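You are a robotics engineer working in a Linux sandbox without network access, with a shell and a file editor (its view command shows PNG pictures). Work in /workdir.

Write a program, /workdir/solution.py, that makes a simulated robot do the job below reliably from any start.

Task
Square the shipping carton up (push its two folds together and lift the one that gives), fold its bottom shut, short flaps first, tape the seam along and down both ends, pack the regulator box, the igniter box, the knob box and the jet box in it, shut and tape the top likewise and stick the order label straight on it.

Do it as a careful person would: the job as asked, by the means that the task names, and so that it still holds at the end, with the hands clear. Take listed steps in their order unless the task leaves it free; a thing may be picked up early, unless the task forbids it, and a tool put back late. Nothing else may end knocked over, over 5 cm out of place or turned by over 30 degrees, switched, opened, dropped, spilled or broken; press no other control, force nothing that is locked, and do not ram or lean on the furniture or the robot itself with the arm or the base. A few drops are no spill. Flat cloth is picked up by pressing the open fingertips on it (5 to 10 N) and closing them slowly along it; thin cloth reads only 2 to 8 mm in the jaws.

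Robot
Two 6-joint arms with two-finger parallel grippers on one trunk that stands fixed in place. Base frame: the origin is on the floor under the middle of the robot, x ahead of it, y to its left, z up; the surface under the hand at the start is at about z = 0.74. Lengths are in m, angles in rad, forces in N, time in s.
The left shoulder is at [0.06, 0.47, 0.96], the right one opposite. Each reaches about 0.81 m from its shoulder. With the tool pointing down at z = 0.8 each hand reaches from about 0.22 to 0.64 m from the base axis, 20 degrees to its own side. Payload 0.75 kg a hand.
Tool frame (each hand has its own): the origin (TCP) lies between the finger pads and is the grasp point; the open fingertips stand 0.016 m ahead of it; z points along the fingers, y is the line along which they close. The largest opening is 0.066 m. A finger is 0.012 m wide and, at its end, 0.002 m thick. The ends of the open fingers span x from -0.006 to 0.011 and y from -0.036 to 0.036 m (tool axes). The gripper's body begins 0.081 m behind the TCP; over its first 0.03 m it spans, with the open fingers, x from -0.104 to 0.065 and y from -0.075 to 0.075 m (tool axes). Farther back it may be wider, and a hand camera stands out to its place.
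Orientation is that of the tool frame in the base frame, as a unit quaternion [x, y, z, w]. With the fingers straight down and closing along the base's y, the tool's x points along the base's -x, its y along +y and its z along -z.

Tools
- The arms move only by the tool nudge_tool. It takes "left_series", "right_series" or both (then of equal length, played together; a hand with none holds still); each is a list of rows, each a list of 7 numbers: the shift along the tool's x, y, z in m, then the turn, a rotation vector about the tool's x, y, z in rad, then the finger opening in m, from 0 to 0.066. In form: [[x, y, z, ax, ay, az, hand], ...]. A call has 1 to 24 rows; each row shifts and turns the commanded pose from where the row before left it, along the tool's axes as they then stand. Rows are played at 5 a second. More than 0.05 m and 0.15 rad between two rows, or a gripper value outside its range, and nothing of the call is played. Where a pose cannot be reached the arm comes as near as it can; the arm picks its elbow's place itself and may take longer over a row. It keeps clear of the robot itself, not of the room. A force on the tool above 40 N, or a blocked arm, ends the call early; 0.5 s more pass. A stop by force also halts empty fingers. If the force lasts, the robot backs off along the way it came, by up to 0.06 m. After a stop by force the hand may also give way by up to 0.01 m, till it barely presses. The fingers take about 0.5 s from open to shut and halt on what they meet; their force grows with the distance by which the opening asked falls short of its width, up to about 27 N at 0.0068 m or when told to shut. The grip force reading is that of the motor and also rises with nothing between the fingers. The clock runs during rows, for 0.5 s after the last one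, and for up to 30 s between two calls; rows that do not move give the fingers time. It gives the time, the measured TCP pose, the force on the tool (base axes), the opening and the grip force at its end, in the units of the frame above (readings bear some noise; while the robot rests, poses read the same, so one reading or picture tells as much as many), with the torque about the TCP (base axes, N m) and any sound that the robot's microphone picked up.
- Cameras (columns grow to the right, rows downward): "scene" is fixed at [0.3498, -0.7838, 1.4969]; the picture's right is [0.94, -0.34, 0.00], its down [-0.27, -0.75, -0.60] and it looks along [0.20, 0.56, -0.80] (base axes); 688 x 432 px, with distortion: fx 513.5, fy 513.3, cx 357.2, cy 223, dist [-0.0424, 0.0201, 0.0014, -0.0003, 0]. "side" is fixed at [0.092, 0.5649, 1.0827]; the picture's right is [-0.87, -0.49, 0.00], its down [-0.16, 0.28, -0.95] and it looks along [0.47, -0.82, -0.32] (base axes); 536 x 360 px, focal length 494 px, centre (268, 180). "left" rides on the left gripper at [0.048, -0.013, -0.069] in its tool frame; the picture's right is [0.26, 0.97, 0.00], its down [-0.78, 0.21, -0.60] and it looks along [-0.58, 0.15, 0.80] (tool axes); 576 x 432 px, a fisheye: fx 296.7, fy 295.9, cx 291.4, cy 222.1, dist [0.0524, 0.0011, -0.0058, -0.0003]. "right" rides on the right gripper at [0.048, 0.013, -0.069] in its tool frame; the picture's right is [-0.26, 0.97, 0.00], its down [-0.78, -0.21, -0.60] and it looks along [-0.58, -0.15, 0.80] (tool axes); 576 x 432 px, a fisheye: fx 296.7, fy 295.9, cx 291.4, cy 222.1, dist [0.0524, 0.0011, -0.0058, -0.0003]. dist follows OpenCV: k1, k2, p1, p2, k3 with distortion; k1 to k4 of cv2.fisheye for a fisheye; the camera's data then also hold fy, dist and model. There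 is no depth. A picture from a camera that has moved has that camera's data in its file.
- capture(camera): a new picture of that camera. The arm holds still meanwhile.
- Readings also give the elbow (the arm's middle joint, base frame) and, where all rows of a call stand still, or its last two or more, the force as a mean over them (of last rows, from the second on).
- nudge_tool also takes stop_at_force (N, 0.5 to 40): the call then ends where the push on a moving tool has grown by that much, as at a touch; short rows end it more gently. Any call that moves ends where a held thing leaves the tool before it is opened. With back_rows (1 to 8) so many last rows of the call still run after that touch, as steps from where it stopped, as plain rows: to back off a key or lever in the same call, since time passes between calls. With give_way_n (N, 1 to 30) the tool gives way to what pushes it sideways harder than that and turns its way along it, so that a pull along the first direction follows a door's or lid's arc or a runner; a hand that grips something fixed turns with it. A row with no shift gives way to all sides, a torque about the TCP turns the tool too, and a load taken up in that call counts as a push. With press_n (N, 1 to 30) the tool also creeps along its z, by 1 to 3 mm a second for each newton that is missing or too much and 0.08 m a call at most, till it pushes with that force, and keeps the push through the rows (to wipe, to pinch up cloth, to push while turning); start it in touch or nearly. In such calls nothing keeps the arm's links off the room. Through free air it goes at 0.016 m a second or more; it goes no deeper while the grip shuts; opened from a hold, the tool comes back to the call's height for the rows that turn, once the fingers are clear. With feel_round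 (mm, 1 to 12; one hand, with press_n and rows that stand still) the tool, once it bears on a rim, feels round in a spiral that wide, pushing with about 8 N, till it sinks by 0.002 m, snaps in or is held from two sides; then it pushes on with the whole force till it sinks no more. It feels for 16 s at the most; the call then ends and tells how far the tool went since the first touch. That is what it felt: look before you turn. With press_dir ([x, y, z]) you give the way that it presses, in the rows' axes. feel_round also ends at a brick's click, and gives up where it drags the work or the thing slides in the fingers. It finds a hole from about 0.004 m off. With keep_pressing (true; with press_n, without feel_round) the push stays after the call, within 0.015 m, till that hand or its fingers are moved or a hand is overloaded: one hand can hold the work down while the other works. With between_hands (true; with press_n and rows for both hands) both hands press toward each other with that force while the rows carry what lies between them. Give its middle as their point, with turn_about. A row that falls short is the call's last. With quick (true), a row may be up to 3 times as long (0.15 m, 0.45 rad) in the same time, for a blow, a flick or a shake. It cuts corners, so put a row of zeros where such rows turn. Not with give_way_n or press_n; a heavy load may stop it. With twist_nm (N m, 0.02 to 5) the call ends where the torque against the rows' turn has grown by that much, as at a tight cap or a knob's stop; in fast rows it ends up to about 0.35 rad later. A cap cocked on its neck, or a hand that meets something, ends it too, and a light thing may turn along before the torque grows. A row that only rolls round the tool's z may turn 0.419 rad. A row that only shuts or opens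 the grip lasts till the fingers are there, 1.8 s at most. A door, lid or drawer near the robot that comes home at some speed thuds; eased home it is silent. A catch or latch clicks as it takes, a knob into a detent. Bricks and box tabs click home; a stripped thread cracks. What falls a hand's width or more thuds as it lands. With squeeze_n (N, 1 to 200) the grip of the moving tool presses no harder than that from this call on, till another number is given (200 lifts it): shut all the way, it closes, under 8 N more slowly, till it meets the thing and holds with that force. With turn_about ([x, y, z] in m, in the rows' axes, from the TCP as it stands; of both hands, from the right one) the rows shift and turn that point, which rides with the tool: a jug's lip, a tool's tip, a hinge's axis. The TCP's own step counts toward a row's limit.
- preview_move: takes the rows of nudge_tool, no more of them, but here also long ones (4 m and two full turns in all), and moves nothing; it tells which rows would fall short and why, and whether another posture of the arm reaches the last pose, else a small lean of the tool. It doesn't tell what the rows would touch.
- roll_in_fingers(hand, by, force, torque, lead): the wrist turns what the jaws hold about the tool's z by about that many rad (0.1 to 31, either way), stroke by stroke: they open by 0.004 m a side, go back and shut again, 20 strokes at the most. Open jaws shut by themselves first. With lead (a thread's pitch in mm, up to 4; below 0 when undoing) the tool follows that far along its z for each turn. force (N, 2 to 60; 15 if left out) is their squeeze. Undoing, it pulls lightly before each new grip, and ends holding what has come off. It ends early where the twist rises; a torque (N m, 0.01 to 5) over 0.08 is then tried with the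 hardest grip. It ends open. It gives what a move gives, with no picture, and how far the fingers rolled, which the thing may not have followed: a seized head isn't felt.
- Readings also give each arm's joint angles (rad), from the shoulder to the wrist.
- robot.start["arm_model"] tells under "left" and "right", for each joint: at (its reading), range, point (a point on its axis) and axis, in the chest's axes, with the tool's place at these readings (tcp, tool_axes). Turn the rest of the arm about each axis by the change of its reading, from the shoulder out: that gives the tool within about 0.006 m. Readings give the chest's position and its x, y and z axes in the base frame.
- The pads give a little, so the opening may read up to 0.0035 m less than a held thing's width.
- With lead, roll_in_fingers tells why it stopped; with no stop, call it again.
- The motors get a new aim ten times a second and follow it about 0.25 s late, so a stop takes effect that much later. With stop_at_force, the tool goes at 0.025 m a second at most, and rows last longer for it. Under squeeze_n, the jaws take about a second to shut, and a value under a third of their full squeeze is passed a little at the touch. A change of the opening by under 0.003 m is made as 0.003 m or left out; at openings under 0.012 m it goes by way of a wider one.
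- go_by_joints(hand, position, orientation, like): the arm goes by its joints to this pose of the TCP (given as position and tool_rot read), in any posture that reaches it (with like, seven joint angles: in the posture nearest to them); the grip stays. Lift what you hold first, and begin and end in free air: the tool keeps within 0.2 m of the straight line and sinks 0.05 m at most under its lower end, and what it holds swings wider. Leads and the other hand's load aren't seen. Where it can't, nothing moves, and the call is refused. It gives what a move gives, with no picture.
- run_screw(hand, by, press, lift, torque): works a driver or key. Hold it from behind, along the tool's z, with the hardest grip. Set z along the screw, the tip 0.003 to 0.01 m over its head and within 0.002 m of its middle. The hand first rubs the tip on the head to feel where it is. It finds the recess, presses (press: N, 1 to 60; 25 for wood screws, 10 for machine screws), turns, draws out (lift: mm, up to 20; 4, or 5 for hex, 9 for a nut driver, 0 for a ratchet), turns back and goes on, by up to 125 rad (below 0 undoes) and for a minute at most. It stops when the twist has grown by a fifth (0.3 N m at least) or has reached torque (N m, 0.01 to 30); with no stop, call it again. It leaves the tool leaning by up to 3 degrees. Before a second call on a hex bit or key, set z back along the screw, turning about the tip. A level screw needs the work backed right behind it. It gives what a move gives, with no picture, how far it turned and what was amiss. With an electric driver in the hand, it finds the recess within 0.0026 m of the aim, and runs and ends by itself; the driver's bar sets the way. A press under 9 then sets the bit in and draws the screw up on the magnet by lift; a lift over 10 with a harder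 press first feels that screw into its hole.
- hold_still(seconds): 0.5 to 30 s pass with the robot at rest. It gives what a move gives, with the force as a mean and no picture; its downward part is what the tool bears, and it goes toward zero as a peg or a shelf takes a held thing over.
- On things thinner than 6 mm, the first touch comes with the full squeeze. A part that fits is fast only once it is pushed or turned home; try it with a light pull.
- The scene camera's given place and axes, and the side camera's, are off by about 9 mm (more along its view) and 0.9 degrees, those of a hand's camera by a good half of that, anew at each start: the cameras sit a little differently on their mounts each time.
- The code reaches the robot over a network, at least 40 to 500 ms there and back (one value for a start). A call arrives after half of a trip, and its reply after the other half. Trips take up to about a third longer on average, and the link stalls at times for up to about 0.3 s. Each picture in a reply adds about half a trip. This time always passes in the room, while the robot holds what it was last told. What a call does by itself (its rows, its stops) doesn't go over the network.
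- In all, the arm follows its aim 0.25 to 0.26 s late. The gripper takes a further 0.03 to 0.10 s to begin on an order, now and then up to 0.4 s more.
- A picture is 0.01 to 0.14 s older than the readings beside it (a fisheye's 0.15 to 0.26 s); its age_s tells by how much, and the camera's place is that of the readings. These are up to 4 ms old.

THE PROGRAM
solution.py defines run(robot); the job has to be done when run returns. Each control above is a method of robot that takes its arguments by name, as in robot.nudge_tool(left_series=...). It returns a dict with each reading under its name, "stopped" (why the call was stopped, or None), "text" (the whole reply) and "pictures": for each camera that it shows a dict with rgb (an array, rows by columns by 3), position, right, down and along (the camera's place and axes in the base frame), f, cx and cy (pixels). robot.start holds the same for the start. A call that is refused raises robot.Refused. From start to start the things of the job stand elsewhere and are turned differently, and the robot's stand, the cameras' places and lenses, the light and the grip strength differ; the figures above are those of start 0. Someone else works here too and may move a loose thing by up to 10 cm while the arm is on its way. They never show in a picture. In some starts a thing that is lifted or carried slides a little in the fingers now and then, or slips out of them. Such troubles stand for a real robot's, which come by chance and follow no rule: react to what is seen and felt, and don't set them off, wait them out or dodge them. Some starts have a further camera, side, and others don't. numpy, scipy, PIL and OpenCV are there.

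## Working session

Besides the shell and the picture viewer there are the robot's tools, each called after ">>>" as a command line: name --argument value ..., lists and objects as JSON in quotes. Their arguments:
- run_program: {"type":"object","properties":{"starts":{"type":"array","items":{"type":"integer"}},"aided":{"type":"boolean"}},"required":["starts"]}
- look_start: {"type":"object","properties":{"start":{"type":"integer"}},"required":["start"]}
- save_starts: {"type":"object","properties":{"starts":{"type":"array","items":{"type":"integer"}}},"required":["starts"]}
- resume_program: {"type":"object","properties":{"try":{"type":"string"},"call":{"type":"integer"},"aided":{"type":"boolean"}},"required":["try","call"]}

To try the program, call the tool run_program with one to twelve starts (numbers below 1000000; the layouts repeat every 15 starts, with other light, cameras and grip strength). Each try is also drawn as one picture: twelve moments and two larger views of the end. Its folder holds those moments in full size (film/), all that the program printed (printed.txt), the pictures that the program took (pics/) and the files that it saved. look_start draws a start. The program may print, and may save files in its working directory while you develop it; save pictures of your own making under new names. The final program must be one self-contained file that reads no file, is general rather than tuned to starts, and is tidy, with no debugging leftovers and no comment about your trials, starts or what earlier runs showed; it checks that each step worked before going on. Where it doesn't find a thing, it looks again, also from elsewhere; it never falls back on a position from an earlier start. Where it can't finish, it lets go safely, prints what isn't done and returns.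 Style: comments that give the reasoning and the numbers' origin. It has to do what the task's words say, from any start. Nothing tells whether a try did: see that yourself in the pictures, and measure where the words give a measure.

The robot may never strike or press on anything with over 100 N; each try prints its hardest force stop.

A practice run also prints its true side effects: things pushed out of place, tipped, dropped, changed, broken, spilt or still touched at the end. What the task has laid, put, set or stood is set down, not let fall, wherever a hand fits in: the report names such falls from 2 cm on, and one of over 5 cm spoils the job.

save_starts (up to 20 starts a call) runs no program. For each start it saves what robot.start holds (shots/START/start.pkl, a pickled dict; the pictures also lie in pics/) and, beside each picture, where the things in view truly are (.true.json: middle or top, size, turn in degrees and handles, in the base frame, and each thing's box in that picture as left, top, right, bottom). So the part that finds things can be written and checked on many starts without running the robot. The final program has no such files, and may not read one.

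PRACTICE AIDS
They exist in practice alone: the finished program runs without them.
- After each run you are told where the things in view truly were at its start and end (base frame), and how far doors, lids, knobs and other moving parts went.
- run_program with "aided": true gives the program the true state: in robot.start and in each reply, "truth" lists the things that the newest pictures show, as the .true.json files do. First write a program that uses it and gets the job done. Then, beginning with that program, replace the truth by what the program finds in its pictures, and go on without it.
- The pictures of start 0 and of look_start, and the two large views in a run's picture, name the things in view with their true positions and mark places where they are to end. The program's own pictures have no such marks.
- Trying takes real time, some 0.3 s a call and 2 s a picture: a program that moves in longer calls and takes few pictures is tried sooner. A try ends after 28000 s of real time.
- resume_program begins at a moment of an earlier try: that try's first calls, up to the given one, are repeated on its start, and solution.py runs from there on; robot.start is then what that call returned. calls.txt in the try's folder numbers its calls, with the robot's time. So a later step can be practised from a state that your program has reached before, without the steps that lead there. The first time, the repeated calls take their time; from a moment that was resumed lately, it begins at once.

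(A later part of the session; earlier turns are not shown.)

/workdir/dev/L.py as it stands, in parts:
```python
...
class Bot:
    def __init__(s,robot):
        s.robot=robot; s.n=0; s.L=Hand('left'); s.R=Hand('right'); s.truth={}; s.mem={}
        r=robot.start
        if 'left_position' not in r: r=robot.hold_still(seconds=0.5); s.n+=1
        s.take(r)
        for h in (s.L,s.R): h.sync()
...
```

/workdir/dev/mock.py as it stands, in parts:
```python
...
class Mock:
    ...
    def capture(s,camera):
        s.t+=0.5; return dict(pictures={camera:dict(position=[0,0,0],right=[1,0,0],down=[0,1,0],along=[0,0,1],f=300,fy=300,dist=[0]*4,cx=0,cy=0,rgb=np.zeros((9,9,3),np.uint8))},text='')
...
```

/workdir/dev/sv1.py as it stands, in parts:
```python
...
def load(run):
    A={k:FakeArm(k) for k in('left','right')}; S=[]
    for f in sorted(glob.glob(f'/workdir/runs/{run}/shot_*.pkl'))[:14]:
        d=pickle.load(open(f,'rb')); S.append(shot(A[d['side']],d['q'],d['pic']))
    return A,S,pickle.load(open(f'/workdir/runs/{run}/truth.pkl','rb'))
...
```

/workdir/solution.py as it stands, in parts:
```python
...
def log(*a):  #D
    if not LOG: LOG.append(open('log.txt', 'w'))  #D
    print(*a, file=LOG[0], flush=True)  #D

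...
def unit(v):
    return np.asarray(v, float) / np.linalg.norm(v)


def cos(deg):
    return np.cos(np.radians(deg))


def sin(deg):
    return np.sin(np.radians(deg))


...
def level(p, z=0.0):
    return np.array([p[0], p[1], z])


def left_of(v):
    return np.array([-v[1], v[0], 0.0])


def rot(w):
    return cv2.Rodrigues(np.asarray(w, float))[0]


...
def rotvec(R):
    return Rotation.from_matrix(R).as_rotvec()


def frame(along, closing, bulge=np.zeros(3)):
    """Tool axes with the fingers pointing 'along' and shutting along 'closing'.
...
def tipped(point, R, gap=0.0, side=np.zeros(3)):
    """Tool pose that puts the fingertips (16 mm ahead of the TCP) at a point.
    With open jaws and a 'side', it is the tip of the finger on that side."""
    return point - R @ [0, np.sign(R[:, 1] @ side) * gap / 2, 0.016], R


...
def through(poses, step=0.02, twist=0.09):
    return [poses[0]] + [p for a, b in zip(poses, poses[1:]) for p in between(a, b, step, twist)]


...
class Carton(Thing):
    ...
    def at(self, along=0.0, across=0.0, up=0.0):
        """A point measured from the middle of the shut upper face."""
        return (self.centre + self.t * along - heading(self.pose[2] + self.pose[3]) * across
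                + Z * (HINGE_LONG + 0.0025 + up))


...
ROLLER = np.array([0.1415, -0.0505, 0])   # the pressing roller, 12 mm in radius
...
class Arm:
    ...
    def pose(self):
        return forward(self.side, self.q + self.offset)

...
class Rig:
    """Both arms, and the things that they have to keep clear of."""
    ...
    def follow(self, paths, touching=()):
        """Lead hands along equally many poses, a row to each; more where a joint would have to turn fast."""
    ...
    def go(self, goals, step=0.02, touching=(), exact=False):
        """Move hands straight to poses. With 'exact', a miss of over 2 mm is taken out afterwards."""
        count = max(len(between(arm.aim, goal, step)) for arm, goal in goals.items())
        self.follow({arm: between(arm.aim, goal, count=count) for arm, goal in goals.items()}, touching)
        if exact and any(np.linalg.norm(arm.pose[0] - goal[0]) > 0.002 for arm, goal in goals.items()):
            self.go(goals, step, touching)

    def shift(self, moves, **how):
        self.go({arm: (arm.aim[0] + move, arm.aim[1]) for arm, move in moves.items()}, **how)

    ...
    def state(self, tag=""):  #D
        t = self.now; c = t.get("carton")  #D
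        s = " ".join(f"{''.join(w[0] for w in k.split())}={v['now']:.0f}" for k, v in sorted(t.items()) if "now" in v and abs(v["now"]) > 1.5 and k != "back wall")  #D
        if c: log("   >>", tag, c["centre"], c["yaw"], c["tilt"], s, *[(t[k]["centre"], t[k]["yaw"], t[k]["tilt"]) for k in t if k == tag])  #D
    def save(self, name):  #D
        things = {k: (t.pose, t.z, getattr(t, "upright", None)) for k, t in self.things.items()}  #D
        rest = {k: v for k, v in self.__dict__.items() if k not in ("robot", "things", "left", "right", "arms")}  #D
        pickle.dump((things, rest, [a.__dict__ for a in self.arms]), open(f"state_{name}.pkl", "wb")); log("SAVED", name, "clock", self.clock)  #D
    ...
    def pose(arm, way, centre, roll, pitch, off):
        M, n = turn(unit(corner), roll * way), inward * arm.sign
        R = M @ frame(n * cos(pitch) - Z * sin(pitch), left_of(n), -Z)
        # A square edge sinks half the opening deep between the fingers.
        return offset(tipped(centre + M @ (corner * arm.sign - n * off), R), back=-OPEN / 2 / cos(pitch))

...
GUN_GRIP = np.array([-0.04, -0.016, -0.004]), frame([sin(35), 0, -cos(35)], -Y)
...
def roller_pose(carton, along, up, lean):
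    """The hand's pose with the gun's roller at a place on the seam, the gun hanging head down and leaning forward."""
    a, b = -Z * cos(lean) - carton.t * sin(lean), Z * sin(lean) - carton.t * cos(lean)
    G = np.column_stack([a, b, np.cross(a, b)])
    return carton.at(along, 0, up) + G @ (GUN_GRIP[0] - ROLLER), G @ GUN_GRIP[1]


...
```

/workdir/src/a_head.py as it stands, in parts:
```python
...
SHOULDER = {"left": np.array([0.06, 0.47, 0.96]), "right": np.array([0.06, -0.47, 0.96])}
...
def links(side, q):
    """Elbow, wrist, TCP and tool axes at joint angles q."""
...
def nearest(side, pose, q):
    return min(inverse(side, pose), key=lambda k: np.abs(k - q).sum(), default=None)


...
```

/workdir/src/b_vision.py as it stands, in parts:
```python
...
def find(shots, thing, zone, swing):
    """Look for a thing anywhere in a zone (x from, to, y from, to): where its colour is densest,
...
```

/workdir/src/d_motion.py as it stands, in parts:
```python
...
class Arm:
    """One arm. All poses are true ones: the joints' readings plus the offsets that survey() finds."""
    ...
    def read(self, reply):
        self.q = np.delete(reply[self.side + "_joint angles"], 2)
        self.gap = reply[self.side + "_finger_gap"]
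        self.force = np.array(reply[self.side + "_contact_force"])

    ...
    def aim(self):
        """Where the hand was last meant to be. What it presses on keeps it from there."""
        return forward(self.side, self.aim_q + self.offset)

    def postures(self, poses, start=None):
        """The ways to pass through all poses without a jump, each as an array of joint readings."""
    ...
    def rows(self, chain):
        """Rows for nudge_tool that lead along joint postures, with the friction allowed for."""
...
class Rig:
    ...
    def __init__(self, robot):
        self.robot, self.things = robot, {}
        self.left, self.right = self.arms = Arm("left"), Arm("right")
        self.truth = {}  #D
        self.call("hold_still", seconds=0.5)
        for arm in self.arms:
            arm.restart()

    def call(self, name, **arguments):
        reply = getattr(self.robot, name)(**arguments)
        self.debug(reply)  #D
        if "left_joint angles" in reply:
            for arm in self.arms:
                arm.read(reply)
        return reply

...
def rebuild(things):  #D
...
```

```bash
cd /workdir && ls runs/070_start3 runs/070_start3/film; cat dev/e33.py | head -80; cat dev/gun0.py
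```

```text
runs/070_start3:
calls.txt
film
film.png
log.txt
pics
printed.txt
shot_029.pkl
shot_030.pkl
shot_031.pkl
shot_032.pkl
shot_033.pkl
solution.py
state_5.pkl
state_6.pkl
state_gun.pkl

runs/070_start3/film:
00_305s.png
01_326s.png
02_326s.png
03_344s.png
04_363s.png
05_383s.png
06_383s.png
07_404s.png
08_427s.png
09_450s.png
10_450s.png
11_473s.png
def lab(b,tag=''):
    for k in b.truth:
        if 'label' in k and 'feeder' not in k: log('   LABEL',tag,{x:y for x,y in b.truth[k].items() if x not in('name','box','size')},re.findall(r'heard.*',b.last['text']))
def run(robot):
    b=Bot(robot); b.load('058','b'); L,R=b.L,b.R; k=b.mem['k']; C=np.array([0.436,-0.088,0.929]); u=az(-41); v=az(49); T=C+v*0.044; log(T)
    def tool(P,d,pitch,k=1):
        p=np.radians(pitch); z=d*np.cos(p)-Z*np.sin(p); return at(P,frame(z,Z*k),TIP)
    def pr(s,dz,e=0.0,g=0):
        return at(T+u*s+v*e+Z*dz,frame(-Z+v*0.5-u*0.15,u),TIP)
    _,ch=pick(R,[(0,[pr(0.04,0.08),pr(0.04,0),pr(-0.05,0)],0)]); R.grip=0; b.joints(R,*pr(0.06,0.14,-0.05),like=ch[0])
    b.shift(L,Z*0.13); b.go({L:tool(T-u*0.026+Z*0.075,u,22,k)},fix=1); b.snap('side'); lab(b)
    def seq(*hs):
        for h,s in hs: b.go({L:tool(T-u*s+Z*h,u,22,k)},step=0.005); b.snap('side'); lab(b,h)
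    seq((0.05,0.026),(0.025,0.036),(0.008,0.04))
    b.go({R:pr(0.04,0.03)},fix=1); b.snap('right'); b.go({R:pr(0.04,-0.015)},step=0.005,touch=[R]); b.snap('side'); lab(b,'pressed'); b.save('a')
    b.jaws({L:0.008}); b.snap('side'); lab(b,'open')
    b.shift(L,-u*0.02,step=0.004); b.snap('side'); lab(b,'out'); b.shift(L,-u*0.04+Z*0.01,step=0.006); b.snap('side'); lab(b,'out'); b.shift(L,-u*0.06+Z*0.05)
    b.go({R:pr(-0.05,-0.012)},step=0.008,touch=[R]); b.shift(R,Z*0.1); b.snap('right'); b.shift(R,Z*0.05-v*0.1); b.snap('side'); lab(b,'end'); b.save('b')
ROLLER=np.array([0.1415,-0.0505,0.0])
def gun_grip(tilt=35,a=-0.06,c=-0.004,flip=True):
    t=np.radians(tilt); return np.array([a,-0.02,c]),frame([np.sin(t),0,-np.cos(t)],[0,-1 if flip else 1,0])
def gun_tool(G,P,RG):
    """tool pose for roller centre P and gun axes RG"""
    return P+RG@(G[0]-ROLLER),RG@G[1]
def gun_axes(t,lean):
    f=np.radians(lean); a=-Z*np.cos(f)-t*np.sin(f); bb=-t*np.cos(f)+Z*np.sin(f); return np.column_stack([a,bb,np.cross(a,bb)])
def look(b,h,cam,target,up=(0,0,-1)):
    p,R=aim(h.side,np.array(cam,float),target,up); return p,R
def gstate(b,P,RG):
    g=b.truth.get('red tape gun'); 
    if g: log('   gun',g['centre'],g['foot_top_z'],'err',((np.array(g['centre'])-(P-RG@ROLLER))*1000).round(),[k for k in b.truth if 'tape' in k and 'gun' not in k])
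from scipy.optimize import least_squares
def gtrue(b,G):
    g=b.truth['red tape gun']; R0=b.R.R@G[1].T; c=np.array(g['centre']); hv=np.array(g['handles'][0])-c
    def res(w):
        M=rot(w)@R0; return np.r_[(M@[-0.0932,-0.0181,0]-hv)*1000,(np.degrees(np.arccos(M[2,2]))-g['tilt'])*2,(M[:,1]-R0[:,1])*30]
    return c,rot(least_squares(res,np.zeros(3)).x)@R0
def regrip(b,G):
    c,M=gtrue(b,G); return M.T@(b.R.p-c),M.T@b.R.R
def gshow(b,G,C,t):
    c,M=gtrue(b,G); P=c+M@ROLLER-C*[1,1,0]; side=np.cross(Z,t)
    log('   gun roller',(np.array([P@t,P@side,P[2]])*1000).round(),'lean',round(np.degrees(np.arctan2(-M[:,0]@t,-M[2,0]))),'roll',round(np.degrees(M[2,2])),'yaw',round(np.degrees(M[:,2]@t)),'F',b.R.F.round(),[k for k in b.truth if 'tape' in k and 'gun' not in k],re.findall(r'.*(?:sound|hear|micro).*',b.last['text']))
```

```bash
cd /workdir && tail -4 runs/070_start3/calls.txt | cut -c1-600; tail -3 runs/070_start3/log.txt | cut -c1-500; cat dev/vt.py; ls dev; cat dev/e9.py
```

```text
222 464.5 s nudge_tool
223 467.3 s nudge_tool
224 469.3 s nudge_tool
225 472.8 s nudge_tool
473 r [0.199 0.148 0.996] miss [-22.  20. -63.] [-4.  1.  0.] F [  1. -10.  -6.] g 22.1 stopped in row 15 (right hand): the force on the tool passed its limit at 40 N (the readin 
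stopped in row 15 (right hand): the force on the tool passed its limit at 40 N (the readings are from after the stop); the commanded pose is now the measured one [array([ 1.61,  0.84,  0.87, -1.15,  1.26,  0.56])]
TROUBLE stopped in row 15 (right hand): the force on the tool passed its limit at 40 N (the readings are from after the stop); the commanded pose is now the measured one
"""offline helpers"""
import sys,json,os,glob
for f in sorted(glob.glob('/workdir/src/[a-y]_*.py')): exec(compile(open(f).read(),f,'exec'))
def log(*a):
    if VERB: print(*a)
VERB=False
def shot(arm,q,pic): arm.q=np.array(q); return Shot(arm,pic)
def draw(s,things,sc=0.48):
    im=np.clip(s.rgb[...,::-1],0,255).astype(np.uint8).copy()
    for t in things:
        i,px,nr=s.outline(t)
        if len(i)<8: continue
        off,cl=s.edges(t,px,nr,3)
        for a,g in zip(px,(cl>0.2)&(np.abs(off)<2)): cv2.circle(im,tuple(a.round().astype(int)),1,(0,255,0) if g else (255,0,255),-1)
    return cv2.resize(im,None,fx=sc,fy=sc,interpolation=cv2.INTER_AREA)
def sheet(ims,cols):
    ims=list(ims)
    while len(ims)%cols: ims.append(ims[0]*0)
    cv2.imwrite('/tmp/m.png',np.vstack([np.hstack(ims[i:i+cols]) for i in range(0,len(ims),cols)]))
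def true_pose(T,t):
    k={'label':'order label','tape gun':'red tape gun'}.get(t.name,t.name); v=T[k]; yaw=v['yaw']+(90 if 'box' in k or 'label' in k else 0)
    return np.array([*v['centre'][:2],yaw])
def err(T,t):
    e=t.pose[:3]-true_pose(T,t); e[2]=wrap(e[2],90 if t.name=='knob box' else 180); return (e*[1000,1000,1]).round(1)
class Replay:
    """gives a run's stored shots in turn"""
    def __init__(s,run):
        s.files=sorted(glob.glob(f'/workdir/runs/{run}/shot_*.pkl')); s.things={}; s.left,s.right=s.arms=Arm('left'),Arm('right'); s.T={}; s.shots=[]
    def rest(s,*a): pass
    def view(s,arm,*a):
        d=pickle.load(open(s.files.pop(0),'rb')); s.T.update(d['truth']); s.shots.append(shot(arm,d['q'],d['pic'])); return s.shots[-1]
L.py
build
cal1.pkl
cal1.py
cal2.py
cal3.py
cal4.py
cal5.py
cam0.py
cfg
crop
e1.py
e10.py
e11.py
e12.py
e13.py
e14.py
e15.py
e16.py
e17.py
e18.py
e19.py
e2.py
e20.py
e21.py
e22.py
e23.py
e24.py
e25.py
e26.py
e27.py
e28.py
e29.py
e3.py
e30.py
e31.py
e32.py
e33.py
e34.py
e3b.py
e3c.py
e4.py
e5.py
e6.py
e7.py
e8.py
e9.py
edges.json
gm1.py
gun0.py
lg
lib0.py
lib1.py
map1.py
mk
mk2.py
mock.py
mont.py
pk1.py
pk2.py
pm
s1.py
steps0.py
stow0.py
sv1.py
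sv2.py
truths.pk
vis0.py
vt.py
x1.py
def run(robot):
    b=Bot(robot); L,R=b.L,b.R; L.grip=0; R.grip=0.05
    O,u,v,n,th=cpose(b); log(O,u,v,n,th); a=np.radians(th); w=u*np.cos(a)+n*np.sin(a)
    b.shift(L,-u*0.02+Z*0.12); b.shift(L,-u*0.15+Z*0.1); b.shift(R,Z*0.14+u*0.05)
    P=O+w*0.168-v*0.118; C=O+w*0.084; best=None
    pit=np.radians(22)
    for yaw in (25,35,15):
      for s in (1,-1):
        k=np.radians(yaw); R0=frame(v*np.cos(k)-u*np.sin(k),s*n)
        def pose(f,lift=0.03):
            M=rot(-u*np.radians(f)); c=C.copy(); c[:2]+=(np.array([0.41,-0.12])-C[:2])*f/90
            low=min((M@(q-C))[2] for q in (O+v*0.136,O-v*0.136,O+v*0.136+w*0.168))
            c[2]=0.742-low+lift*np.sin(np.radians(2*f))
            return c+M@(P-C),rot(-u*max(pit,np.radians(f)))@R0
        path=[pose(f) for f in np.arange(0,90.1,3)]; R1=path[0][1]
        pre=[(P-R1[:,2]*0.05+Z*0.1,R1),(P-R1[:,2]*0.05,R1)]
        ch=chain('right',pre+path); log(yaw,s,R0[:,0],[(c[0].round(1),c[-1].round(1)) for c in ch])
        if ch and best is None: best=(ch[0],pre,path)
    ch,pre,path=best
    b.joints(R,*pre[0],like=ch[0]); b.go({R:pre[1]},fix=1); b.go({R:path[0]},step=0.01,fix=1); cstate(b); b.jaws({R:0.015}); R.grip=0; b.snap('scene')
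    for i in range(0,30,6):
        b.follow({R:path[i+1:i+7]}); cstate(b)
        if i==12: b.snap('scene')
    b.snap('scene'); b.save('a'); b.jaws({R:0.03}); cstate(b); b.go({R:(R.dp-R.dR[:,2]*0.07,R.dR)}); b.snap('scene'); cstate(b); log(cpose(b)); b.save('b')
```

View /workdir/runs/070_start3/film/11_473s.png

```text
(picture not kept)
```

```bash
cd /workdir && grep -n "def " dev/steps0.py; sed -n '/def tape/,/^def [a-z]*(/p' dev/steps0.py | cut -c1-260; cat dev/pm; cat dev/x1.py | head -20
```

```text
1:def carry(b,C1,psi,lift=0.015):
3:    def path(be,k):
10:def longs(b,zh=0.927):
12:    def pose(h,f,r=0.062,tau=10,beta=45,out=0.0,e=0.025,g=0.04,k=None):
25:def fetch(b,Cg,yaw,zt=0.929):
27:    def raised(e,yw,xy,dz=0):
38:def stroke(b,C,t,zt):
40:    def path(*pts): return dense([(R.dp,R.dR)]+[gun_tool(G,O+t*s+Z*z,gun_axes(t,f)) for s,z,f in pts],0.006,0.05)[1:]
41:    def mv(*pts): b.follow({R:path(*pts)}); gshow(b,G,C,t); cstate(b,pts[-1])
45:    def side(dz,e=0.062): 
51:def peek(b,h,cam,tg):
54:def stow(b,Cg,yaw,t):
56:    def raised(e,yw,xy,dz=0):
66:def shorts(b,zh):
68:    def pose(h,f,r=0.066,tau=30,out=0.002,e=0.0,k=None):
79:    def pose(h,g,d,tau=5,out=0.008,e=0.015):
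83:    def to(g,d,**k):
88:def move_box(b,name,P1,a1,tilts=(0,10,-10,20,-20,30,-30),over=0.98,side=0,via=None):
92:    def path(k0,k1,be):
109:def flip(b,C,t,B,yaw):
111:    def pose(h,Cc,rho,gam,out,yw,k):
116:    def path(h,k,w):
#!/bin/bash
# pm cols scale [pattern]: montage of the last run's own pictures
cd /workdir/runs; cd $(ls | tail -1); /workdir/dev/mont.py $1 $2 $(ls pics/*.png | grep -v '/000_' | grep -E "${3:-.}" | tail -n ${4:-100})
def exp(rig):
    rig.rest(*rig.arms)
    for arm,cases in ((rig.left,[((0.36,y,z),frame(-Z*cos(t)+X*sin(t),Y,b*X)) for y in (0.1,0.24,0.4) for z in (0.76,0.8,0.85) for t,b in ((15,-1),(30,1))]),
                      (rig.right,[((0.36,y,z),frame(heading(a)*cos(22)-Z*sin(22),Z,b*Y)) for y in (-0.3,-0.2) for z in (0.86,) for a in (-15,10,30,50) for b in (1,-1)])):
        for p,R in cases:
            p=np.array(p); P=arm.sent; 
            qs=[q for q in inverse(arm.side,(p,R)) if q[4]>0]
            if not qs: continue
            # via the planned postures
            rows=[];prev=P
            for s in np.linspace(0,1,6)[1:]:
                n=forward(arm.side,arm.q+(qs[0]-arm.q)*s); rows.append([*map(float,prev[1].T@(n[0]-prev[0])),*map(float,rotvec(prev[1].T@n[1])),0.05]); prev=n
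            rows+=[[*map(float,R.T@(-X*0.01)),0,0,0,0.05]]*19
            t=rig.robot.preview_move(**{arm.side+'_series':rows})['text']
            m=re.search(r'row (\d+): ([^;]*); short by ([\d.]+)',t)
            if not m: log('PREV',arm.side[0],p,R[:,2].round(1),'?',t[:150]); continue
            k=int(m[1])-5; e=(p-X*(0.01*k-float(m[3])),R); q=nearest(arm.side,e,qs[0])
            if q is None: log('PREV none',k,m[2]); continue
            B=arm.balls(q); cl=[clearance(b[None],ROOM[1:2]) for b in B]; i=int(np.argmin(cl))
            log('PREV',arm.side[0],e[0],k,m[2][14:30],'ball',i,B[i][:3].round(2),round(cl[i],3),'wr',round(np.linalg.norm(links(arm.side,q)[1]-SHOULDER[arm.side]),3),q.round(1))
```

```bash
cd /workdir && sed -n 25,65p dev/steps0.py | cut -c1-330; grep -l "stroke(" dev/e*.py | xargs grep -n "stroke(" | cut -c1-250
```

```text
def fetch(b,Cg,yaw,zt=0.929):
    L,R=b.L,b.R; G=gun_grip(35,-0.04); RG=rz(np.radians(yaw)); p,Rt=Cg+RG@G[0],RG@G[1]; C,u,v,w=stand(b); t=-u
    def raised(e,yw,xy,dz=0):
        e=np.radians(e); return np.array([*xy,0.74+0.193*np.sin(e)+0.025*np.cos(e)+dz]),rz(np.radians(yw))@rot(Y*e)@G[1]
    psi=np.degrees(np.arctan2(t[1],t[0])); xy=np.array([0.43,-0.52])
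    lift=[raised(e,yaw,p[:2]+(xy-p[:2])*e/50) for e in range(0,51,5)]
    swing=[raised(np.interp(y,[110,psi+90],[50,90]),y,xy,np.interp(y,[yaw,yaw+20],[0,0.06])) for y in np.linspace(yaw,psi+90,16)]
    pre=gun_tool(G,C*[1,1,0]-t*0.17+Z*(zt-0.055),gun_axes(t,-30))
    _,ch=pick(R,[(0,[(p+Z*0.14,Rt)]+lift+swing+[pre],0)],reach=0.603)
    b.joints(R,p+Z*0.14,Rt,like=ch[0]); R.grip=0.05
    b.go({R:(p+Z*0.05,Rt)},fix=1); b.snap('right'); b.go({R:(p,Rt)},step=0.01,fix=1); b.jaws({R:0})
    b.follow({R:dense(lift,0.012,0.06)}); log(regrip(b,G)[1][:,2],G[1][:,2])
    b.follow({R:dense(swing,0.02,0.1)},[R]); b.go({R:pre},fix=1); G=b.mem['G']=regrip(b,G); log(G); b.go({R:gun_tool(G,C*[1,1,0]-t*0.16+Z*(zt-0.055),gun_axes(t,-30))},fix=1); gshow(b,G,C,t)
def stroke(b,C,t,zt):
    L,R=b.L,b.R; G=b.mem['G']; v=-np.cross(Z,t); O=C*[1,1,0]+Z*zt
    def path(*pts): return dense([(R.dp,R.dR)]+[gun_tool(G,O+t*s+Z*z,gun_axes(t,f)) for s,z,f in pts],0.006,0.05)[1:]
    def mv(*pts): b.follow({R:path(*pts)}); gshow(b,G,C,t); cstate(b,pts[-1])
    b.shift(L,-Z*0.012,touch=True)
    mv((-0.15,-0.055,-20),(-0.104,-0.055,-20)); mv((-0.104,-0.008,-20)); mv((-0.114,0.006,-20),(-0.118,0.018,-16),(-0.119,0.018,-8),(-0.119,-0.006,-8),(-0.07,-0.007,0))
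    b.shift(L,Z*0.065); L.grip=0
    def side(dz,e=0.062): 
        d=unit(t*np.cos(1.1)+v*np.sin(1.1)); be=np.radians(45); return at(C*[1,1,0]+v*e+Z*(zt+dz),frame(-Z*np.cos(be)-d*np.sin(be),np.cross(Z,d)*np.sign(L.R[:,1]@np.cross(Z,d))),TIP)
    b.go({L:side(0.02)},fix=1); b.go({L:side(-0.026)},touch=[L],step=0.006)
    mv((0.02,-0.009,15),(0.11,-0.014,48)); b.go({L:side(-0.028,0.012)},touch=[L],step=0.01); mv((0.134,-0.012,50),(0.141,-0.01,52),(0.106,-0.008,52)); mv((0.106,-0.05,52)); b.snap('left')
    mv((0.14,-0.057,45),(0.15,-0.057,20)); mv((0.16,-0.057,8)); mv((0.2,-0.057,8)); mv((0.24,-0.057,8))
    b.shift(L,Z*0.1+v*0.05)
def peek(b,h,cam,tg):
    p,Rr=aim(h.side,np.array(cam),tg,Z); b.jaws({h:OPEN})
    _,ch=pick(h,[(0,[(p,Rr)],0)],reach=0.603); b.joints(h,p,Rr,like=ch[0]); b.snap(h.side)
def stow(b,Cg,yaw,t):
    L,R=b.L,b.R; G=b.mem['G']; RG=rz(np.radians(yaw)); p=Cg+RG@G[0]
    def raised(e,yw,xy,dz=0):
        e=np.radians(e); return np.array([*xy,0.74+0.193*np.sin(e)+0.025*np.cos(e)+dz]),rz(np.radians(yw))@rot(Y*e)@G[1]
    psi=np.degrees(np.arctan2(t[1],t[0])); xy=np.array([0.43,-0.52])
    lift=[raised(e,yaw,p[:2]+(xy-p[:2])*e/50,0.01*(e>0)) for e in range(0,51,5)]
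    swing=[raised(np.interp(y,[110,psi+90],[50,90]),y,xy,np.interp(y,[yaw,yaw+20],[0.01,0.06])) for y in np.linspace(yaw,psi+90,16)]
    b.shift(R,Z*0.12); b.go({R:(swing[-1][0]*[1,1,0]+Z*R.dp[2],swing[-1][1])},step=0.03)
    b.follow({R:dense([(R.dp,R.dR)]+swing[::-1],0.02,0.1)[1:]},[R]); log(b.truth.get('red tape gun'))
    b.follow({R:dense(lift[::-1],0.012,0.06)}); log(b.truth.get('red tape gun')); b.snap('scene')
    b.jaws({R:0.05}); b.shift(R,-R.dR[:,2]*0.05+Z*0.08); log(b.truth.get('red tape gun'))

dev/e25.py:1:def stroke(b,C,t,zt,deep=0.001):
dev/e25.py:47:    stroke(b,C,t,0.929); b.save('a'); stow(b,np.array([0.61,-0.595,0.769]),18,t); b.snap('left'); b.snap('scene'); b.save('b')
dev/e28.py:1:def stroke(b,C,t,zt,fw=4,ft=8):
dev/e28.py:26:    stroke(b,C,t,0.929); b.save('a'); stow(b,np.array([0.61,-0.595,0.769]),18,t); b.save('b')
dev/e29.py:1:def stroke(b,C,t,zt):
dev/e29.py:40:    stroke(b,C,t,0.929); b.save('a'); stow(b,np.array([0.61,-0.595,0.769]),18,t)
dev/e30.py:1:def stroke(b,C,t,zt):
dev/e30.py:40:    stroke(b,C,t,0.929); b.save('a'); stow(b,np.array([0.61,-0.595,0.769]),18,t)
```

```bash
cd /workdir && cat > dev/gs.py <<'E'
from scipy.optimize import least_squares  #D
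def gshow(rig, tag=''):  #D
    T = rig.truth; g = rig.now.get('red tape gun')
    if not g or 'left wall' not in T: return log('   gun unseen', tag)
    R0 = rig.right.pose[1] @ GUN_GRIP[1].T; c = np.array(g['centre']); hv = np.array(g['handles'][0]) - c
    def res(w):
        M = rot(w) @ R0; return np.r_[(M @ [-0.0932, -0.0181, 0] - hv) * 1000, (np.degrees(np.arccos(M[2, 2])) - g['tilt']) * 2, (M[:, 1] - R0[:, 1]) * 30]
    M = rot(least_squares(res, np.zeros(3)).x) @ R0
    a, b = np.array(T['left wall']['centre']), np.array(T['right wall']['centre']); t = unit(level(a - b)); ca = rig.things['carton']
    t = t * np.sign(t @ ca.t); P = c + M @ ROLLER - level((a + b) / 2, ca.at()[2]); v = -left_of(t)
    P2 = rig.right.pose[0] + R0 @ (ROLLER - GUN_GRIP[0]) - ca.at()
    log('   gun', tag, 'roller', (np.array([P @ t, P @ v, P[2]]) * 1000).round(), 'believed', (np.array([P2 @ ca.t, P2 @ ca.v, P2[2]]) * 1000).round(), 'lean', round(np.degrees(np.arctan2(-M[:, 0] @ t, -M[2, 0]))), 'twist', np.degrees(rotvec(R0.T @ M)).round(), 'F', rig.right.force.round())
_state = Rig.state
def state2(s, tag=''):
    _state(s, tag)
    if s.right.grip == 0 and s.right.gap > 0.012: gshow(s)
Rig.state = state2
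E
cat > dev/x1.py <<'E'
def exp(rig):
    carton, (left, right) = rig.things["carton"], rig.arms
    def roll(*keys):
        rig.follow({right: through([right.aim] + [roller_pose(carton, *key) for key in keys], 0.006, 0.05)}, [right])
        rig.state(keys[-1])  #D
    def steady(across, up):
        away = carton.t * cos(63) + carton.v * sin(63)
        return tipped(carton.at(0, across, up), frame(-Z - away, left_of(away), Z))
    rig.go({right: roller_pose(carton, -0.19, -0.03, -30)})
    rig.go({right: roller_pose(carton, -0.16, -0.055, -30)}, exact=True); rig.state()
    rig.shift({left: -Z * 0.012}, touching=[left])
    roll((-0.15, -0.055, -20), (-0.104, -0.055, -20))
    roll((-0.104, -0.008, -20))
    roll((-0.114, 0.006, -20), (-0.118, 0.018, -16), (-0.119, 0.018, -8), (-0.119, -0.006, -8), (-0.07, -0.007, 0))
    rig.shift({left: Z * 0.065})
    left.grip = 0
    rig.go({left: steady(0.062, 0.02)}, exact=True)
    rig.go({left: steady(0.062, -0.026)}, 0.006, [left])
    roll((0.02, -0.009, 15)); roll((0.11, -0.014, 48)); rig.robot.capture(camera='side')
    rig.go({left: steady(0.012, -0.028)}, 0.01, [left]); rig.state(); rig.save('a'); rig.robot.capture(camera='side')
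    for k in ((0.122,-0.013,49),(0.134, -0.012, 50), (0.141, -0.01, 52), (0.13,-0.009,52),(0.118,-0.009,52),(0.106, -0.008, 52)):
        roll(k); rig.robot.capture(camera='side')
    roll((0.106, -0.05, 52))
    roll((0.14, -0.057, 45), (0.15, -0.057, 20), (0.16, -0.057, 8))
    roll((0.24, -0.057, 8))
STEPS=[exp]
E
dev/cfg "('070','gun',0)" 0 dev/gs.py dev/x1.py; tail -5 solution.py
```

```text
        roll(k); rig.robot.capture(camera='side')
    roll((0.106, -0.05, 52))
    roll((0.14, -0.057, 45), (0.15, -0.057, 20), (0.16, -0.057, 8))
    roll((0.24, -0.057, 8))
STEPS=[exp]
```

>>> resume_program --try "070_start3" --call 208 --aided true

```text
start 3: the program ran to its end; ended at 479 s after 29 calls; force stops 1, the hardest at 40 N; side effects: spares back bottom is still touched; sp gun is still touched; picture: runs/071_start3/film.png
truly, at the start (base frame, m): shipping carton middle [0.454, -0.134, 0.742], turned -90.0 degrees; regulator box middle [0.306, 0.097, 0.759], turned -164.0 degrees; shipping carton inside top [0.409, -0.134, 0.828], turned -90.0 degrees; igniter box middle [0.399, 0.242, 0.755], turned -28.0 degrees; knob box middle [0.455, 0.037, 0.759], turned 141.0 degrees; jet box middle [0.523, 0.246, 0.753], turned -146.0 degrees; order label middle [0.574, 0.142, 0.815], turned -90.0 degrees; shipping carton front bottom flap middle [0.36, -0.134, 0.742], turned to 0.0 degrees (shut 90.0, open 0.0); shipping carton left bottom flap middle [0.364, -0.098, 0.749], turned to 0.0 degrees (shut 90.0, open 0.0); shipping carton back bottom flap middle [0.36, -0.303, 0.752], turned to 0.0 degrees (shut 90.0, open 0.0); shipping carton left wall middle [0.454, -0.098, 0.749], turned to 2.0 degrees (shut 90.0, open 0.0);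 shipping carton back wall middle [0.454, -0.303, 0.752], turned to 178.0 degrees (shut 90.0, open 0.0); shipping carton right bottom flap middle [0.364, -0.339, 0.745], turned to -0.0 degrees (shut 90.0, open 0.0); shipping carton right wall middle [0.454, -0.339, 0.745], turned to 2.0 degrees (shut 90.0, open 0.0); shipping carton front top flap middle [0.548, -0.134, 0.742], turned to 0.0 degrees (shut 90.0, open 0.0); shipping carton left top flap middle [0.544, -0.098, 0.749], turned to 0.0 degrees (shut 90.0, open 0.0)
truly, at the end (base frame, m): shipping carton middle [0.344, -0.092, 0.876], turned -41.0 degrees; regulator box middle [0.308, 0.165, 0.759], turned -180.0 degrees; shipping carton inside top [0.401, -0.026, 0.921], turned -41.0 degrees; igniter box middle [0.397, 0.243, 0.755], turned -89.0 degrees; knob box middle [0.46, 0.167, 0.759], turned 121.0 degrees; jet box middle [0.523, 0.246, 0.753], turned -146.0 degrees; order label middle [0.574, 0.142, 0.815], turned -90.0 degrees; shipping carton back bottom flap middle [0.431, 0.006, 0.927], turned to 90.3 degrees (shut 90.0, open 0.0); shipping carton front bottom flap middle [0.373, -0.059, 0.927], turned to 90.3 degrees (shut 90.0, open 0.0); red tape gun middle [0.236, 0.126, 0.988], turned -46.0 degrees; shipping carton left bottom flap middle [0.342, 0.024, 0.923], turned to 90.0 degrees (shut 90.0, open 0.0); shipping carton right bottom flap middle [0.462, -0.078, 0.923], turned to 90.0 degrees (shut 90.0, open 0.0); shipping carton back wall middle [0.459, 0.038, 0.876], turned to 90.9 degrees (shut 90.0, open 0.0); shipping carton left wall middle [0.31, 0.053, 0.876], turned to 89.1 degrees (shut 90.0, open 0.0); shipping carton right wall middle [0.494, -0.106, 0.876], turned to 89.1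 degrees (shut 90.0, open 0.0); shipping carton back top flap middle [0.459, 0.038, 0.783], turned to 0.4 degrees (shut 90.0, open 0.0)
truly, parts that move: shipping carton front bottom flap turns from 90 (shut) to 0 (open) degrees: 0 at the start, -1.2 to 90.3 on the way, 90.3 at the end; shipping carton left bottom flap turns from 90 (shut) to 0 (open) degrees: 0 at the start, 0 to 155.7 on the way, 90 at the end; shipping carton back bottom flap turns from 90 (shut) to 0 (open) degrees: 0 at the start, -1.5 to 90.3 on the way, 90.3 at the end; shipping carton left wall turns from 90 (shut) to 0 (open) degrees: 2 at the start, 2 to 90.8 on the way, 89.1 at the end; shipping carton back wall turns from 90 (shut) to 0 (open) degrees: 178 at the start, 89.2 to 178 on the way, 90.9 at the end; shipping carton right bottom flap turns from 90 (shut) to 0 (open) degrees: -0 at the start, -0 to 155.8 on the way, 90 at the end; shipping carton right wall turns from 90 (shut) to 0 (open) degrees: 2 at the start, 2 to 90.8 on the way, 89.1 at the end; shipping carton front top flap turns from 90 (shut) to 0 (open) degrees: 0 at the start, -1.7 to 1.1 on the way, -0.5 at the end
Not done from 'exp' on: stopped in row 4 (right hand): the force on the tool passed its limit at 40 N (the readings are from after the stop); the commanded pose is now the measured one
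```

```bash
cd /workdir && dev/lg 'gun| r \[|TROU|SAVED' 130; dev/pm 4 0.6 side
```

```text
428 r [0.622 -0.228 1.032] miss [-2 1 -7] [-2 0 0] F [-11 -2 -6] g 21.8
430 r [0.603 -0.208 1.01] miss [1 1 -3] [0 0 0] F [13 2 -4] g 21.8
431 r [0.602 -0.21 1.013] miss [0 0 -1] [0 0 0] F [11 2 -5] g 21.8
 gun roller [-161 -11 -53] believed [-161 -1 -56] lean -29 twist [-1 0 0] F [11 2 -5]
436 r [0.547 -0.165 1.037] miss [7 -11 5] [-1 -3 0] F [14 -1 -4] g 22.4
 gun roller [-133 -6 -56] believed [-125 0 -55] lean -13 twist [0 0 4] F [14 -1 -4]
438 r [0.545 -0.164 1.079] miss [5 -9 0] [-2 -3 0] F [4 -2 -10] g 22.4
 gun roller [-133 -7 -15] believed [-123 -3 -14] lean -13 twist [0 0 4] F [4 -2 -10]
446 r [0.467 -0.094 1.118] miss [-3 -1 15] [1 -1 -1] F [6 4 2] g 21.8
 gun roller [-64 -2 13] believed [-68 3 8] lean 0 twist [-1 0 0] F [6 4 2]
461 r [0.364 -0.001 1.121] miss [-2 0 17] [1 -2 0] F [-2 -8 1] g 21.8
 gun roller [24 6 13] believed [18 6 9] lean 16 twist [0 0 0] F [-2 -8 1]
469 r [0.225 0.127 1.076] miss [0 3 15] [-1 -3 0] F [1 -12 0] g 21.8
 gun roller [108 5 11] believed [104 6 7] lean 53 twist [0 -1 2] F [1 -12 0]
 gun roller [109 5 11] believed [105 7 6] lean 52 twist [1 -2 1] F [1 -10 0]
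SAVED a 071_start3 call 227
473 r [0.208 0.139 1.069] miss [-6 5 9] [0 -2 0] F [0 -11 -2] g 21.8
 gun roller [130 4 5] believed [125 4 0] lean 52 twist [1 -1 1] F [0 -11 -2]
475 r [0.2 0.148 1.062] miss [-3 5 2] [0 -1 -1] F [1 -15 -7] g 21.8
 gun roller [143 1 -6] believed [138 3 -9] lean 51 twist [0 -1 1] F [1 -15 -7]
476 r [0.192 0.157 1.057] miss [-2 6 0] [0 -1 -1] F [1 -16 -7] g 21.8
 gun roller [153 1 -7] believed [146 3 -10] lean 53 twist [1 -2 0] F [1 -16 -7]
478 r [0.199 0.155 1.02] miss [-3 12 -39] [-3 -1 0] F [-2 32 -6] g 21.8
 gun roller [140 1 -39] believed [134 2 -42] lean 55 twist [-1 -1 1] F [-2 32 -6]
479 r [0.2 0.152 0.996] miss [-12 16 -63] [-4 0 0] F [1 -11 -6] g 21.8 stopped in row 4 (right hand): the force on the tool passed
TROUBLE stopped in row 4 (right hand): the force on the tool passed its limit at 40 N (the readings are from after the stop); the 
(1284, 432)
```

View /tmp/m.png

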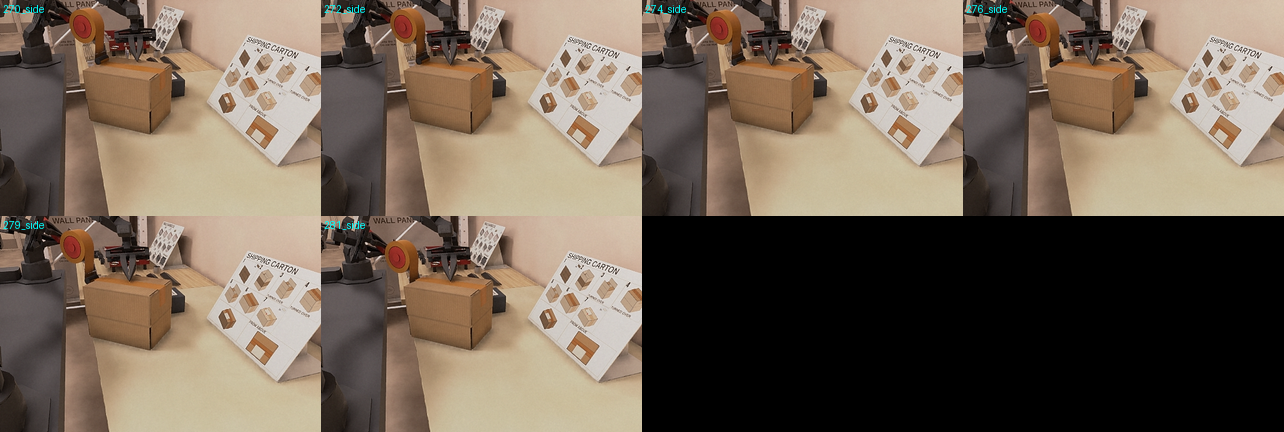

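```bash
cd /workdir && dev/lg ' [lr] \[' 130 | tail -9; python3 - <<'E'
exec(open('/workdir/dev/vt.py').read())
things,rest,arms=pickle.load(open('/workdir/runs/071_start3/state_a.pkl','rb'))
for d in arms:
    print(d['side'],d['q'],links(d['side'],d['q']+d['offset'])[:3])
q=np.array([ 1.61,  0.84,  0.87, -1.15,  1.26,  0.56]); print(links('right',q+arms[1]['offset']))
E
```

```text
455 l [0.434 0.023 0.944] miss [2 -8 31] [-3 -2 0] F [5 -4 21] g 0.0
461 r [0.364 -0.001 1.121] miss [-2 0 17] [1 -2 0] F [-2 -8 1] g 21.8
469 r [0.225 0.127 1.076] miss [0 3 15] [-1 -3 0] F [1 -12 0] g 21.8
471 l [0.399 -0.012 0.945] miss [-1 -6 32] [-3 -2 0] F [4 -4 11] g 0.0
473 r [0.208 0.139 1.069] miss [-6 5 9] [0 -2 0] F [0 -11 -2] g 21.8
475 r [0.2 0.148 1.062] miss [-3 5 2] [0 -1 -1] F [1 -15 -7] g 21.8
476 r [0.192 0.157 1.057] miss [-2 6 0] [0 -1 -1] F [1 -16 -7] g 21.8
478 r [0.199 0.155 1.02] miss [-3 12 -39] [-3 -1 0] F [-2 32 -6] g 21.8
479 r [0.2 0.152 0.996] miss [-12 16 -63] [-4 0 0] F [1 -11 -6] g 21.8 stopped in row 4 (right hand): the force on the tool passed
left [ 0.712  0.579  1.318  0.958  0.929 -1.559] (array([0.219, 0.324, 1.176]), array([0.429, 0.133, 1.079]), array([ 0.399, -0.012,  0.945]))
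right [ 1.567  0.663  0.951 -1.169  1.218  0.548] (array([ 0.055, -0.238,  1.159]), array([0.049, 0.062, 1.144]), array([0.225, 0.127, 1.076]))
(array([ 0.043, -0.207,  1.115]), array([0.024, 0.089, 1.071]), array([0.2  , 0.147, 0.994]), array([[ 0.099, -0.47 ,  0.877],
       [-0.89 ,  0.352,  0.289],
       [-0.445, -0.81 , -0.383]]))
```

```bash
cd /workdir && python3 - <<'E'
exec(open('/workdir/dev/vt.py').read())
things,rest,arms=pickle.load(open('/workdir/runs/071_start3/state_a.pkl','rb'))
carton=rebuild(things)['carton']
a=Arm('right'); a.__dict__.update(arms[1]); print(a.sent[0],a.aim[0],a.way,a.aim_q)
for k in ((0.122,-0.013,49),(0.134, -0.012, 50), (0.141, -0.01, 52), (0.13,-0.009,52),(0.118,-0.009,52),(0.106, -0.008, 52),(0.106,-0.05,52),(0.14, -0.057, 45), (0.15, -0.057, 20), (0.16, -0.057, 8),(0.24,-0.057,8)):
    ch=a.postures(through([a.aim,roller_pose(carton,*k)],0.006,0.05),a.aim_q)[0]; a.rows(ch); print(k,a.sent[0],a.aim[0],a.way,a.aim_q, np.linalg.norm(links('right',a.aim_q)[1]-SHOULDER['right']).round(3))
E
python3 -c "
import pickle;d=pickle.load(open('/workdir/shots/3/start.pkl','rb'));print(d['arm_model']['right'])" | cut -c1-1500
```

```text
[0.233 0.125 1.054] [0.225 0.124 1.062] [0 0 1 1 0 1] [ 1.56   0.645  1.001 -1.128  1.192  0.592]
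(0.122, -0.013, 49) [0.222 0.134 1.054] [0.214 0.133 1.061] [0 0 1 1 0 1] [ 1.582  0.696  0.918 -1.128  1.229  0.558] 0.567
(0.134, -0.012, 50) [0.211 0.144 1.053] [0.203 0.143 1.06 ] [0 0 1 1 0 1] [ 1.603  0.754  0.822 -1.128  1.268  0.518] 0.576
(0.141, -0.01, 52) [0.203 0.152 1.05 ] [0.194 0.151 1.057] [0 0 1 1 0 1] [ 1.621  0.814  0.727 -1.14   1.307  0.468] 0.585
(0.13, -0.009, 52) [0.214 0.14  1.073] [0.202 0.143 1.058] [1 1 0 1 1 0] [ 1.607  0.768  0.811 -1.148  1.281  0.498] 0.577
(0.118, -0.009, 52) [0.223 0.131 1.072] [0.211 0.136 1.058] [1 1 0 1 1 0] [ 1.591  0.723  0.892 -1.157  1.253  0.528] 0.569
(0.106, -0.008, 52) [0.232 0.123 1.073] [0.22  0.128 1.059] [1 1 0 1 1 0] [ 1.575  0.682  0.962 -1.165  1.228  0.551] 0.562
(0.106, -0.05, 52) [0.232 0.126 1.004] [0.22  0.128 1.017] [1 0 0 1 1 0] [ 1.575  0.709  1.056 -1.205  1.188  0.672] 0.551
(0.14, -0.057, 45) [0.215 0.14  1.016] [0.208 0.138 1.024] [0 0 1 0 1 0] [ 1.585  0.717  0.983 -1.122  1.176  0.689] 0.56
(0.15, -0.057, 20) [0.264 0.091 1.068] [0.257 0.096 1.054] [1 1 0 0 1 0] [ 1.421  0.417  1.307 -0.903  0.849  0.873] 0.515
(0.16, -0.057, 8) [0.285 0.071 1.071] [0.278 0.077 1.056] [1 1 0 0 1 0] [ 1.325  0.317  1.435 -0.771  0.665  0.913] 0.493
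(0.24, -0.057, 8) [0.224 0.132 1.053] [0.218 0.13  1.056] [0 0 1 0 0 0] [ 1.469  0.474  1.187 -0.781  0.831  0.955] 0.533
{'at': [0.73182, 0.23056, 0.0, 1.48667, 0.00175, 1.43728, 0.72937], 'range': [[-3.05433, 3.05433], [-1.81514, 1.22173], [0.0, 0.0], [0.03491, 3.10669], [-3.05433, 3.05433], [-1.8326, 2.19911], [-3.05433, 3.05433]], 'point': [[0.06, -0.47, -0.048], [0.06, -0.47, 0.0], [0.06, -0.47, 0.0], [0.1541, -0.3854, 0.2785], [0.3013, -0.2532, 0.2493], [0.3749, -0.1871, 0.2347], [0.3738, -0.1879, 0.1299]], 'axis': [[0.0, 0.0, 1.0], [-0.6683, 0.7439, 0.0], [0.0, 0.0, 0.0], [-0.6683, 0.7439, 0.0], [0.7359, 0.6611, -0.146], [-0.6681, 0.7441, 0.0017], [-0.0109, -0.0074, -0.9999]], 'slides': [False, False, False, False, False, False, False], 'tcp': [0.3728, -0.1886, 0.0349], 'tool_axes': [[-0.9999, -0.0014, 0.0101], [-0.0014, 1.0, -0.0074], [-0.0101, -0.0074, -0.9999]]}
```

```bash
cd /workdir && cat > dev/x1.py <<'E'
def exp(rig):
    carton, (left, right) = rig.things["carton"], rig.arms
    d=rig.debug
    def dbg(r):
        d(r); log('TEXT', r['text'][:r['text'].find('left_position')].replace('\n',' | ')[:300], right.q, 'cmd', nearest('right',right.sent,right.q), r.get('right_moment'), r.get('right_contact_force'))
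    rig.debug=dbg
    def roll(*keys):
        rig.follow({right: through([right.aim] + [roller_pose(carton, *key) for key in keys], 0.006, 0.05)}, [right])
        rig.state(keys[-1])  #D
    for k in ((0.134, -0.012, 50), (0.141, -0.01, 52), (0.137,-0.009,52), (0.133,-0.009,52),(0.128,-0.009,52)):
        roll(k)
    rig.call('hold_still',seconds=1); rig.robot.capture(camera='right'); rig.robot.capture(camera='left'); rig.robot.capture(camera='scene')
    rig.shift({left: Z*0.1+carton.v*0.05}); rig.call('hold_still',seconds=1); rig.state()
STEPS=[exp]
E
dev/cfg "('071','a',0)" 0 dev/gs.py dev/x1.py
```

```text
(no output)
```

>>> resume_program --try "071_start3" --call 227 --aided true

```text
start 3: the program crashed; ended at 485 s after 12 calls; force stops 0; side effects: sp gun is still touched; picture: runs/072_start3/film.png
truly, at the start (base frame, m): shipping carton middle [0.454, -0.134, 0.742], turned -90.0 degrees; regulator box middle [0.306, 0.097, 0.759], turned -164.0 degrees; shipping carton inside top [0.409, -0.134, 0.828], turned -90.0 degrees; igniter box middle [0.399, 0.242, 0.755], turned -28.0 degrees; knob box middle [0.455, 0.037, 0.759], turned 141.0 degrees; jet box middle [0.523, 0.246, 0.753], turned -146.0 degrees; order label middle [0.574, 0.142, 0.815], turned -90.0 degrees; shipping carton front bottom flap middle [0.36, -0.134, 0.742], turned to 0.0 degrees (shut 90.0, open 0.0); shipping carton left bottom flap middle [0.364, -0.098, 0.749], turned to 0.0 degrees (shut 90.0, open 0.0); shipping carton back bottom flap middle [0.36, -0.303, 0.752], turned to 0.0 degrees (shut 90.0, open 0.0); shipping carton left wall middle [0.454, -0.098, 0.749], turned to 2.0 degrees (shut 90.0, open 0.0); shipping carton back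 wall middle [0.454, -0.303, 0.752], turned to 178.0 degrees (shut 90.0, open 0.0); shipping carton right bottom flap middle [0.364, -0.339, 0.745], turned to -0.0 degrees (shut 90.0, open 0.0); shipping carton right wall middle [0.454, -0.339, 0.745], turned to 2.0 degrees (shut 90.0, open 0.0); shipping carton front top flap middle [0.548, -0.134, 0.742], turned to 0.0 degrees (shut 90.0, open 0.0); shipping carton left top flap middle [0.544, -0.098, 0.749], turned to 0.0 degrees (shut 90.0, open 0.0)
truly, at the end (base frame, m): shipping carton middle [0.345, -0.092, 0.876], turned -41.0 degrees; regulator box middle [0.308, 0.165, 0.759], turned -180.0 degrees; shipping carton inside top [0.401, -0.026, 0.921], turned -41.0 degrees; igniter box middle [0.397, 0.243, 0.755], turned -89.0 degrees; knob box middle [0.46, 0.167, 0.759], turned 121.0 degrees; jet box middle [0.523, 0.246, 0.753], turned -146.0 degrees; order label middle [0.574, 0.142, 0.815], turned -90.0 degrees; red tape gun middle [0.239, 0.12, 1.041], turned -43.0 degrees; shipping carton back bottom flap middle [0.432, 0.006, 0.927], turned to 90.2 degrees (shut 90.0, open 0.0); shipping carton left bottom flap middle [0.342, 0.024, 0.923], turned to 90.0 degrees (shut 90.0, open 0.0); shipping carton back wall middle [0.46, 0.038, 0.876], turned to 90.9 degrees (shut 90.0, open 0.0); shipping carton front bottom flap middle [0.373, -0.059, 0.927], turned to 90.2 degrees (shut 90.0, open 0.0); shipping carton right bottom flap middle [0.462, -0.078, 0.923], turned to 90.0 degrees (shut 90.0, open 0.0); shipping carton left wall middle [0.31, 0.053, 0.876], turned to 89.1 degrees (shut 90.0, open 0.0); shipping carton right wall middle [0.495, -0.106, 0.876], turned to 89.1 degrees (shut 90.0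, open 0.0); shipping carton back top flap middle [0.46, 0.038, 0.783], turned to 0.6 degrees (shut 90.0, open 0.0)
truly, parts that move: shipping carton front bottom flap turns from 90 (shut) to 0 (open) degrees: 0 at the start, 0 to 90.3 on the way, 90.2 at the end; shipping carton left bottom flap turns from 90 (shut) to 0 (open) degrees: 0 at the start, 0 to 90 on the way, 90 at the end; shipping carton back bottom flap turns from 90 (shut) to 0 (open) degrees: 0 at the start, 0 to 90.3 on the way, 90.2 at the end; shipping carton left wall turns from 90 (shut) to 0 (open) degrees: 2 at the start, 2 to 89.2 on the way, 89.1 at the end; shipping carton back wall turns from 90 (shut) to 0 (open) degrees: 178 at the start, 90.8 to 178 on the way, 90.9 at the end; shipping carton right bottom flap turns from 90 (shut) to 0 (open) degrees: -0 at the start, -0 to 90 on the way, 90 at the end; shipping carton right wall turns from 90 (shut) to 0 (open) degrees: 2 at the start, 2 to 89.2 on the way, 89.1 at the end; shipping carton front top flap turns from 90 (shut) to 0 (open) degrees: 0 at the start, 0 to 0 on the way, 0 at the end
Traceback (most recent call last):
  File "solution.py", line 1749, in run
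    rig.save(i)  #D
    ~~~~~~~~^^^
  File "solution.py", line 908, in save
    pickle.dump((things, rest, [a.__dict__ for a in self.arms]), open(f"state_{name}.pkl", "wb")); log("SAVED", name, "clock", self.clock)  #D
    ~~~~~~~~~~~^^^^^^^^^^^^^^^^^^^^^^^^^^^^^^^^^^^^^^^^^^^^^^^^^^^^^^^^^^^^^^^^^^^^^^^^^^^^^^^^^^
AttributeError: Can't get local object 'exp.<locals>.dbg'
```

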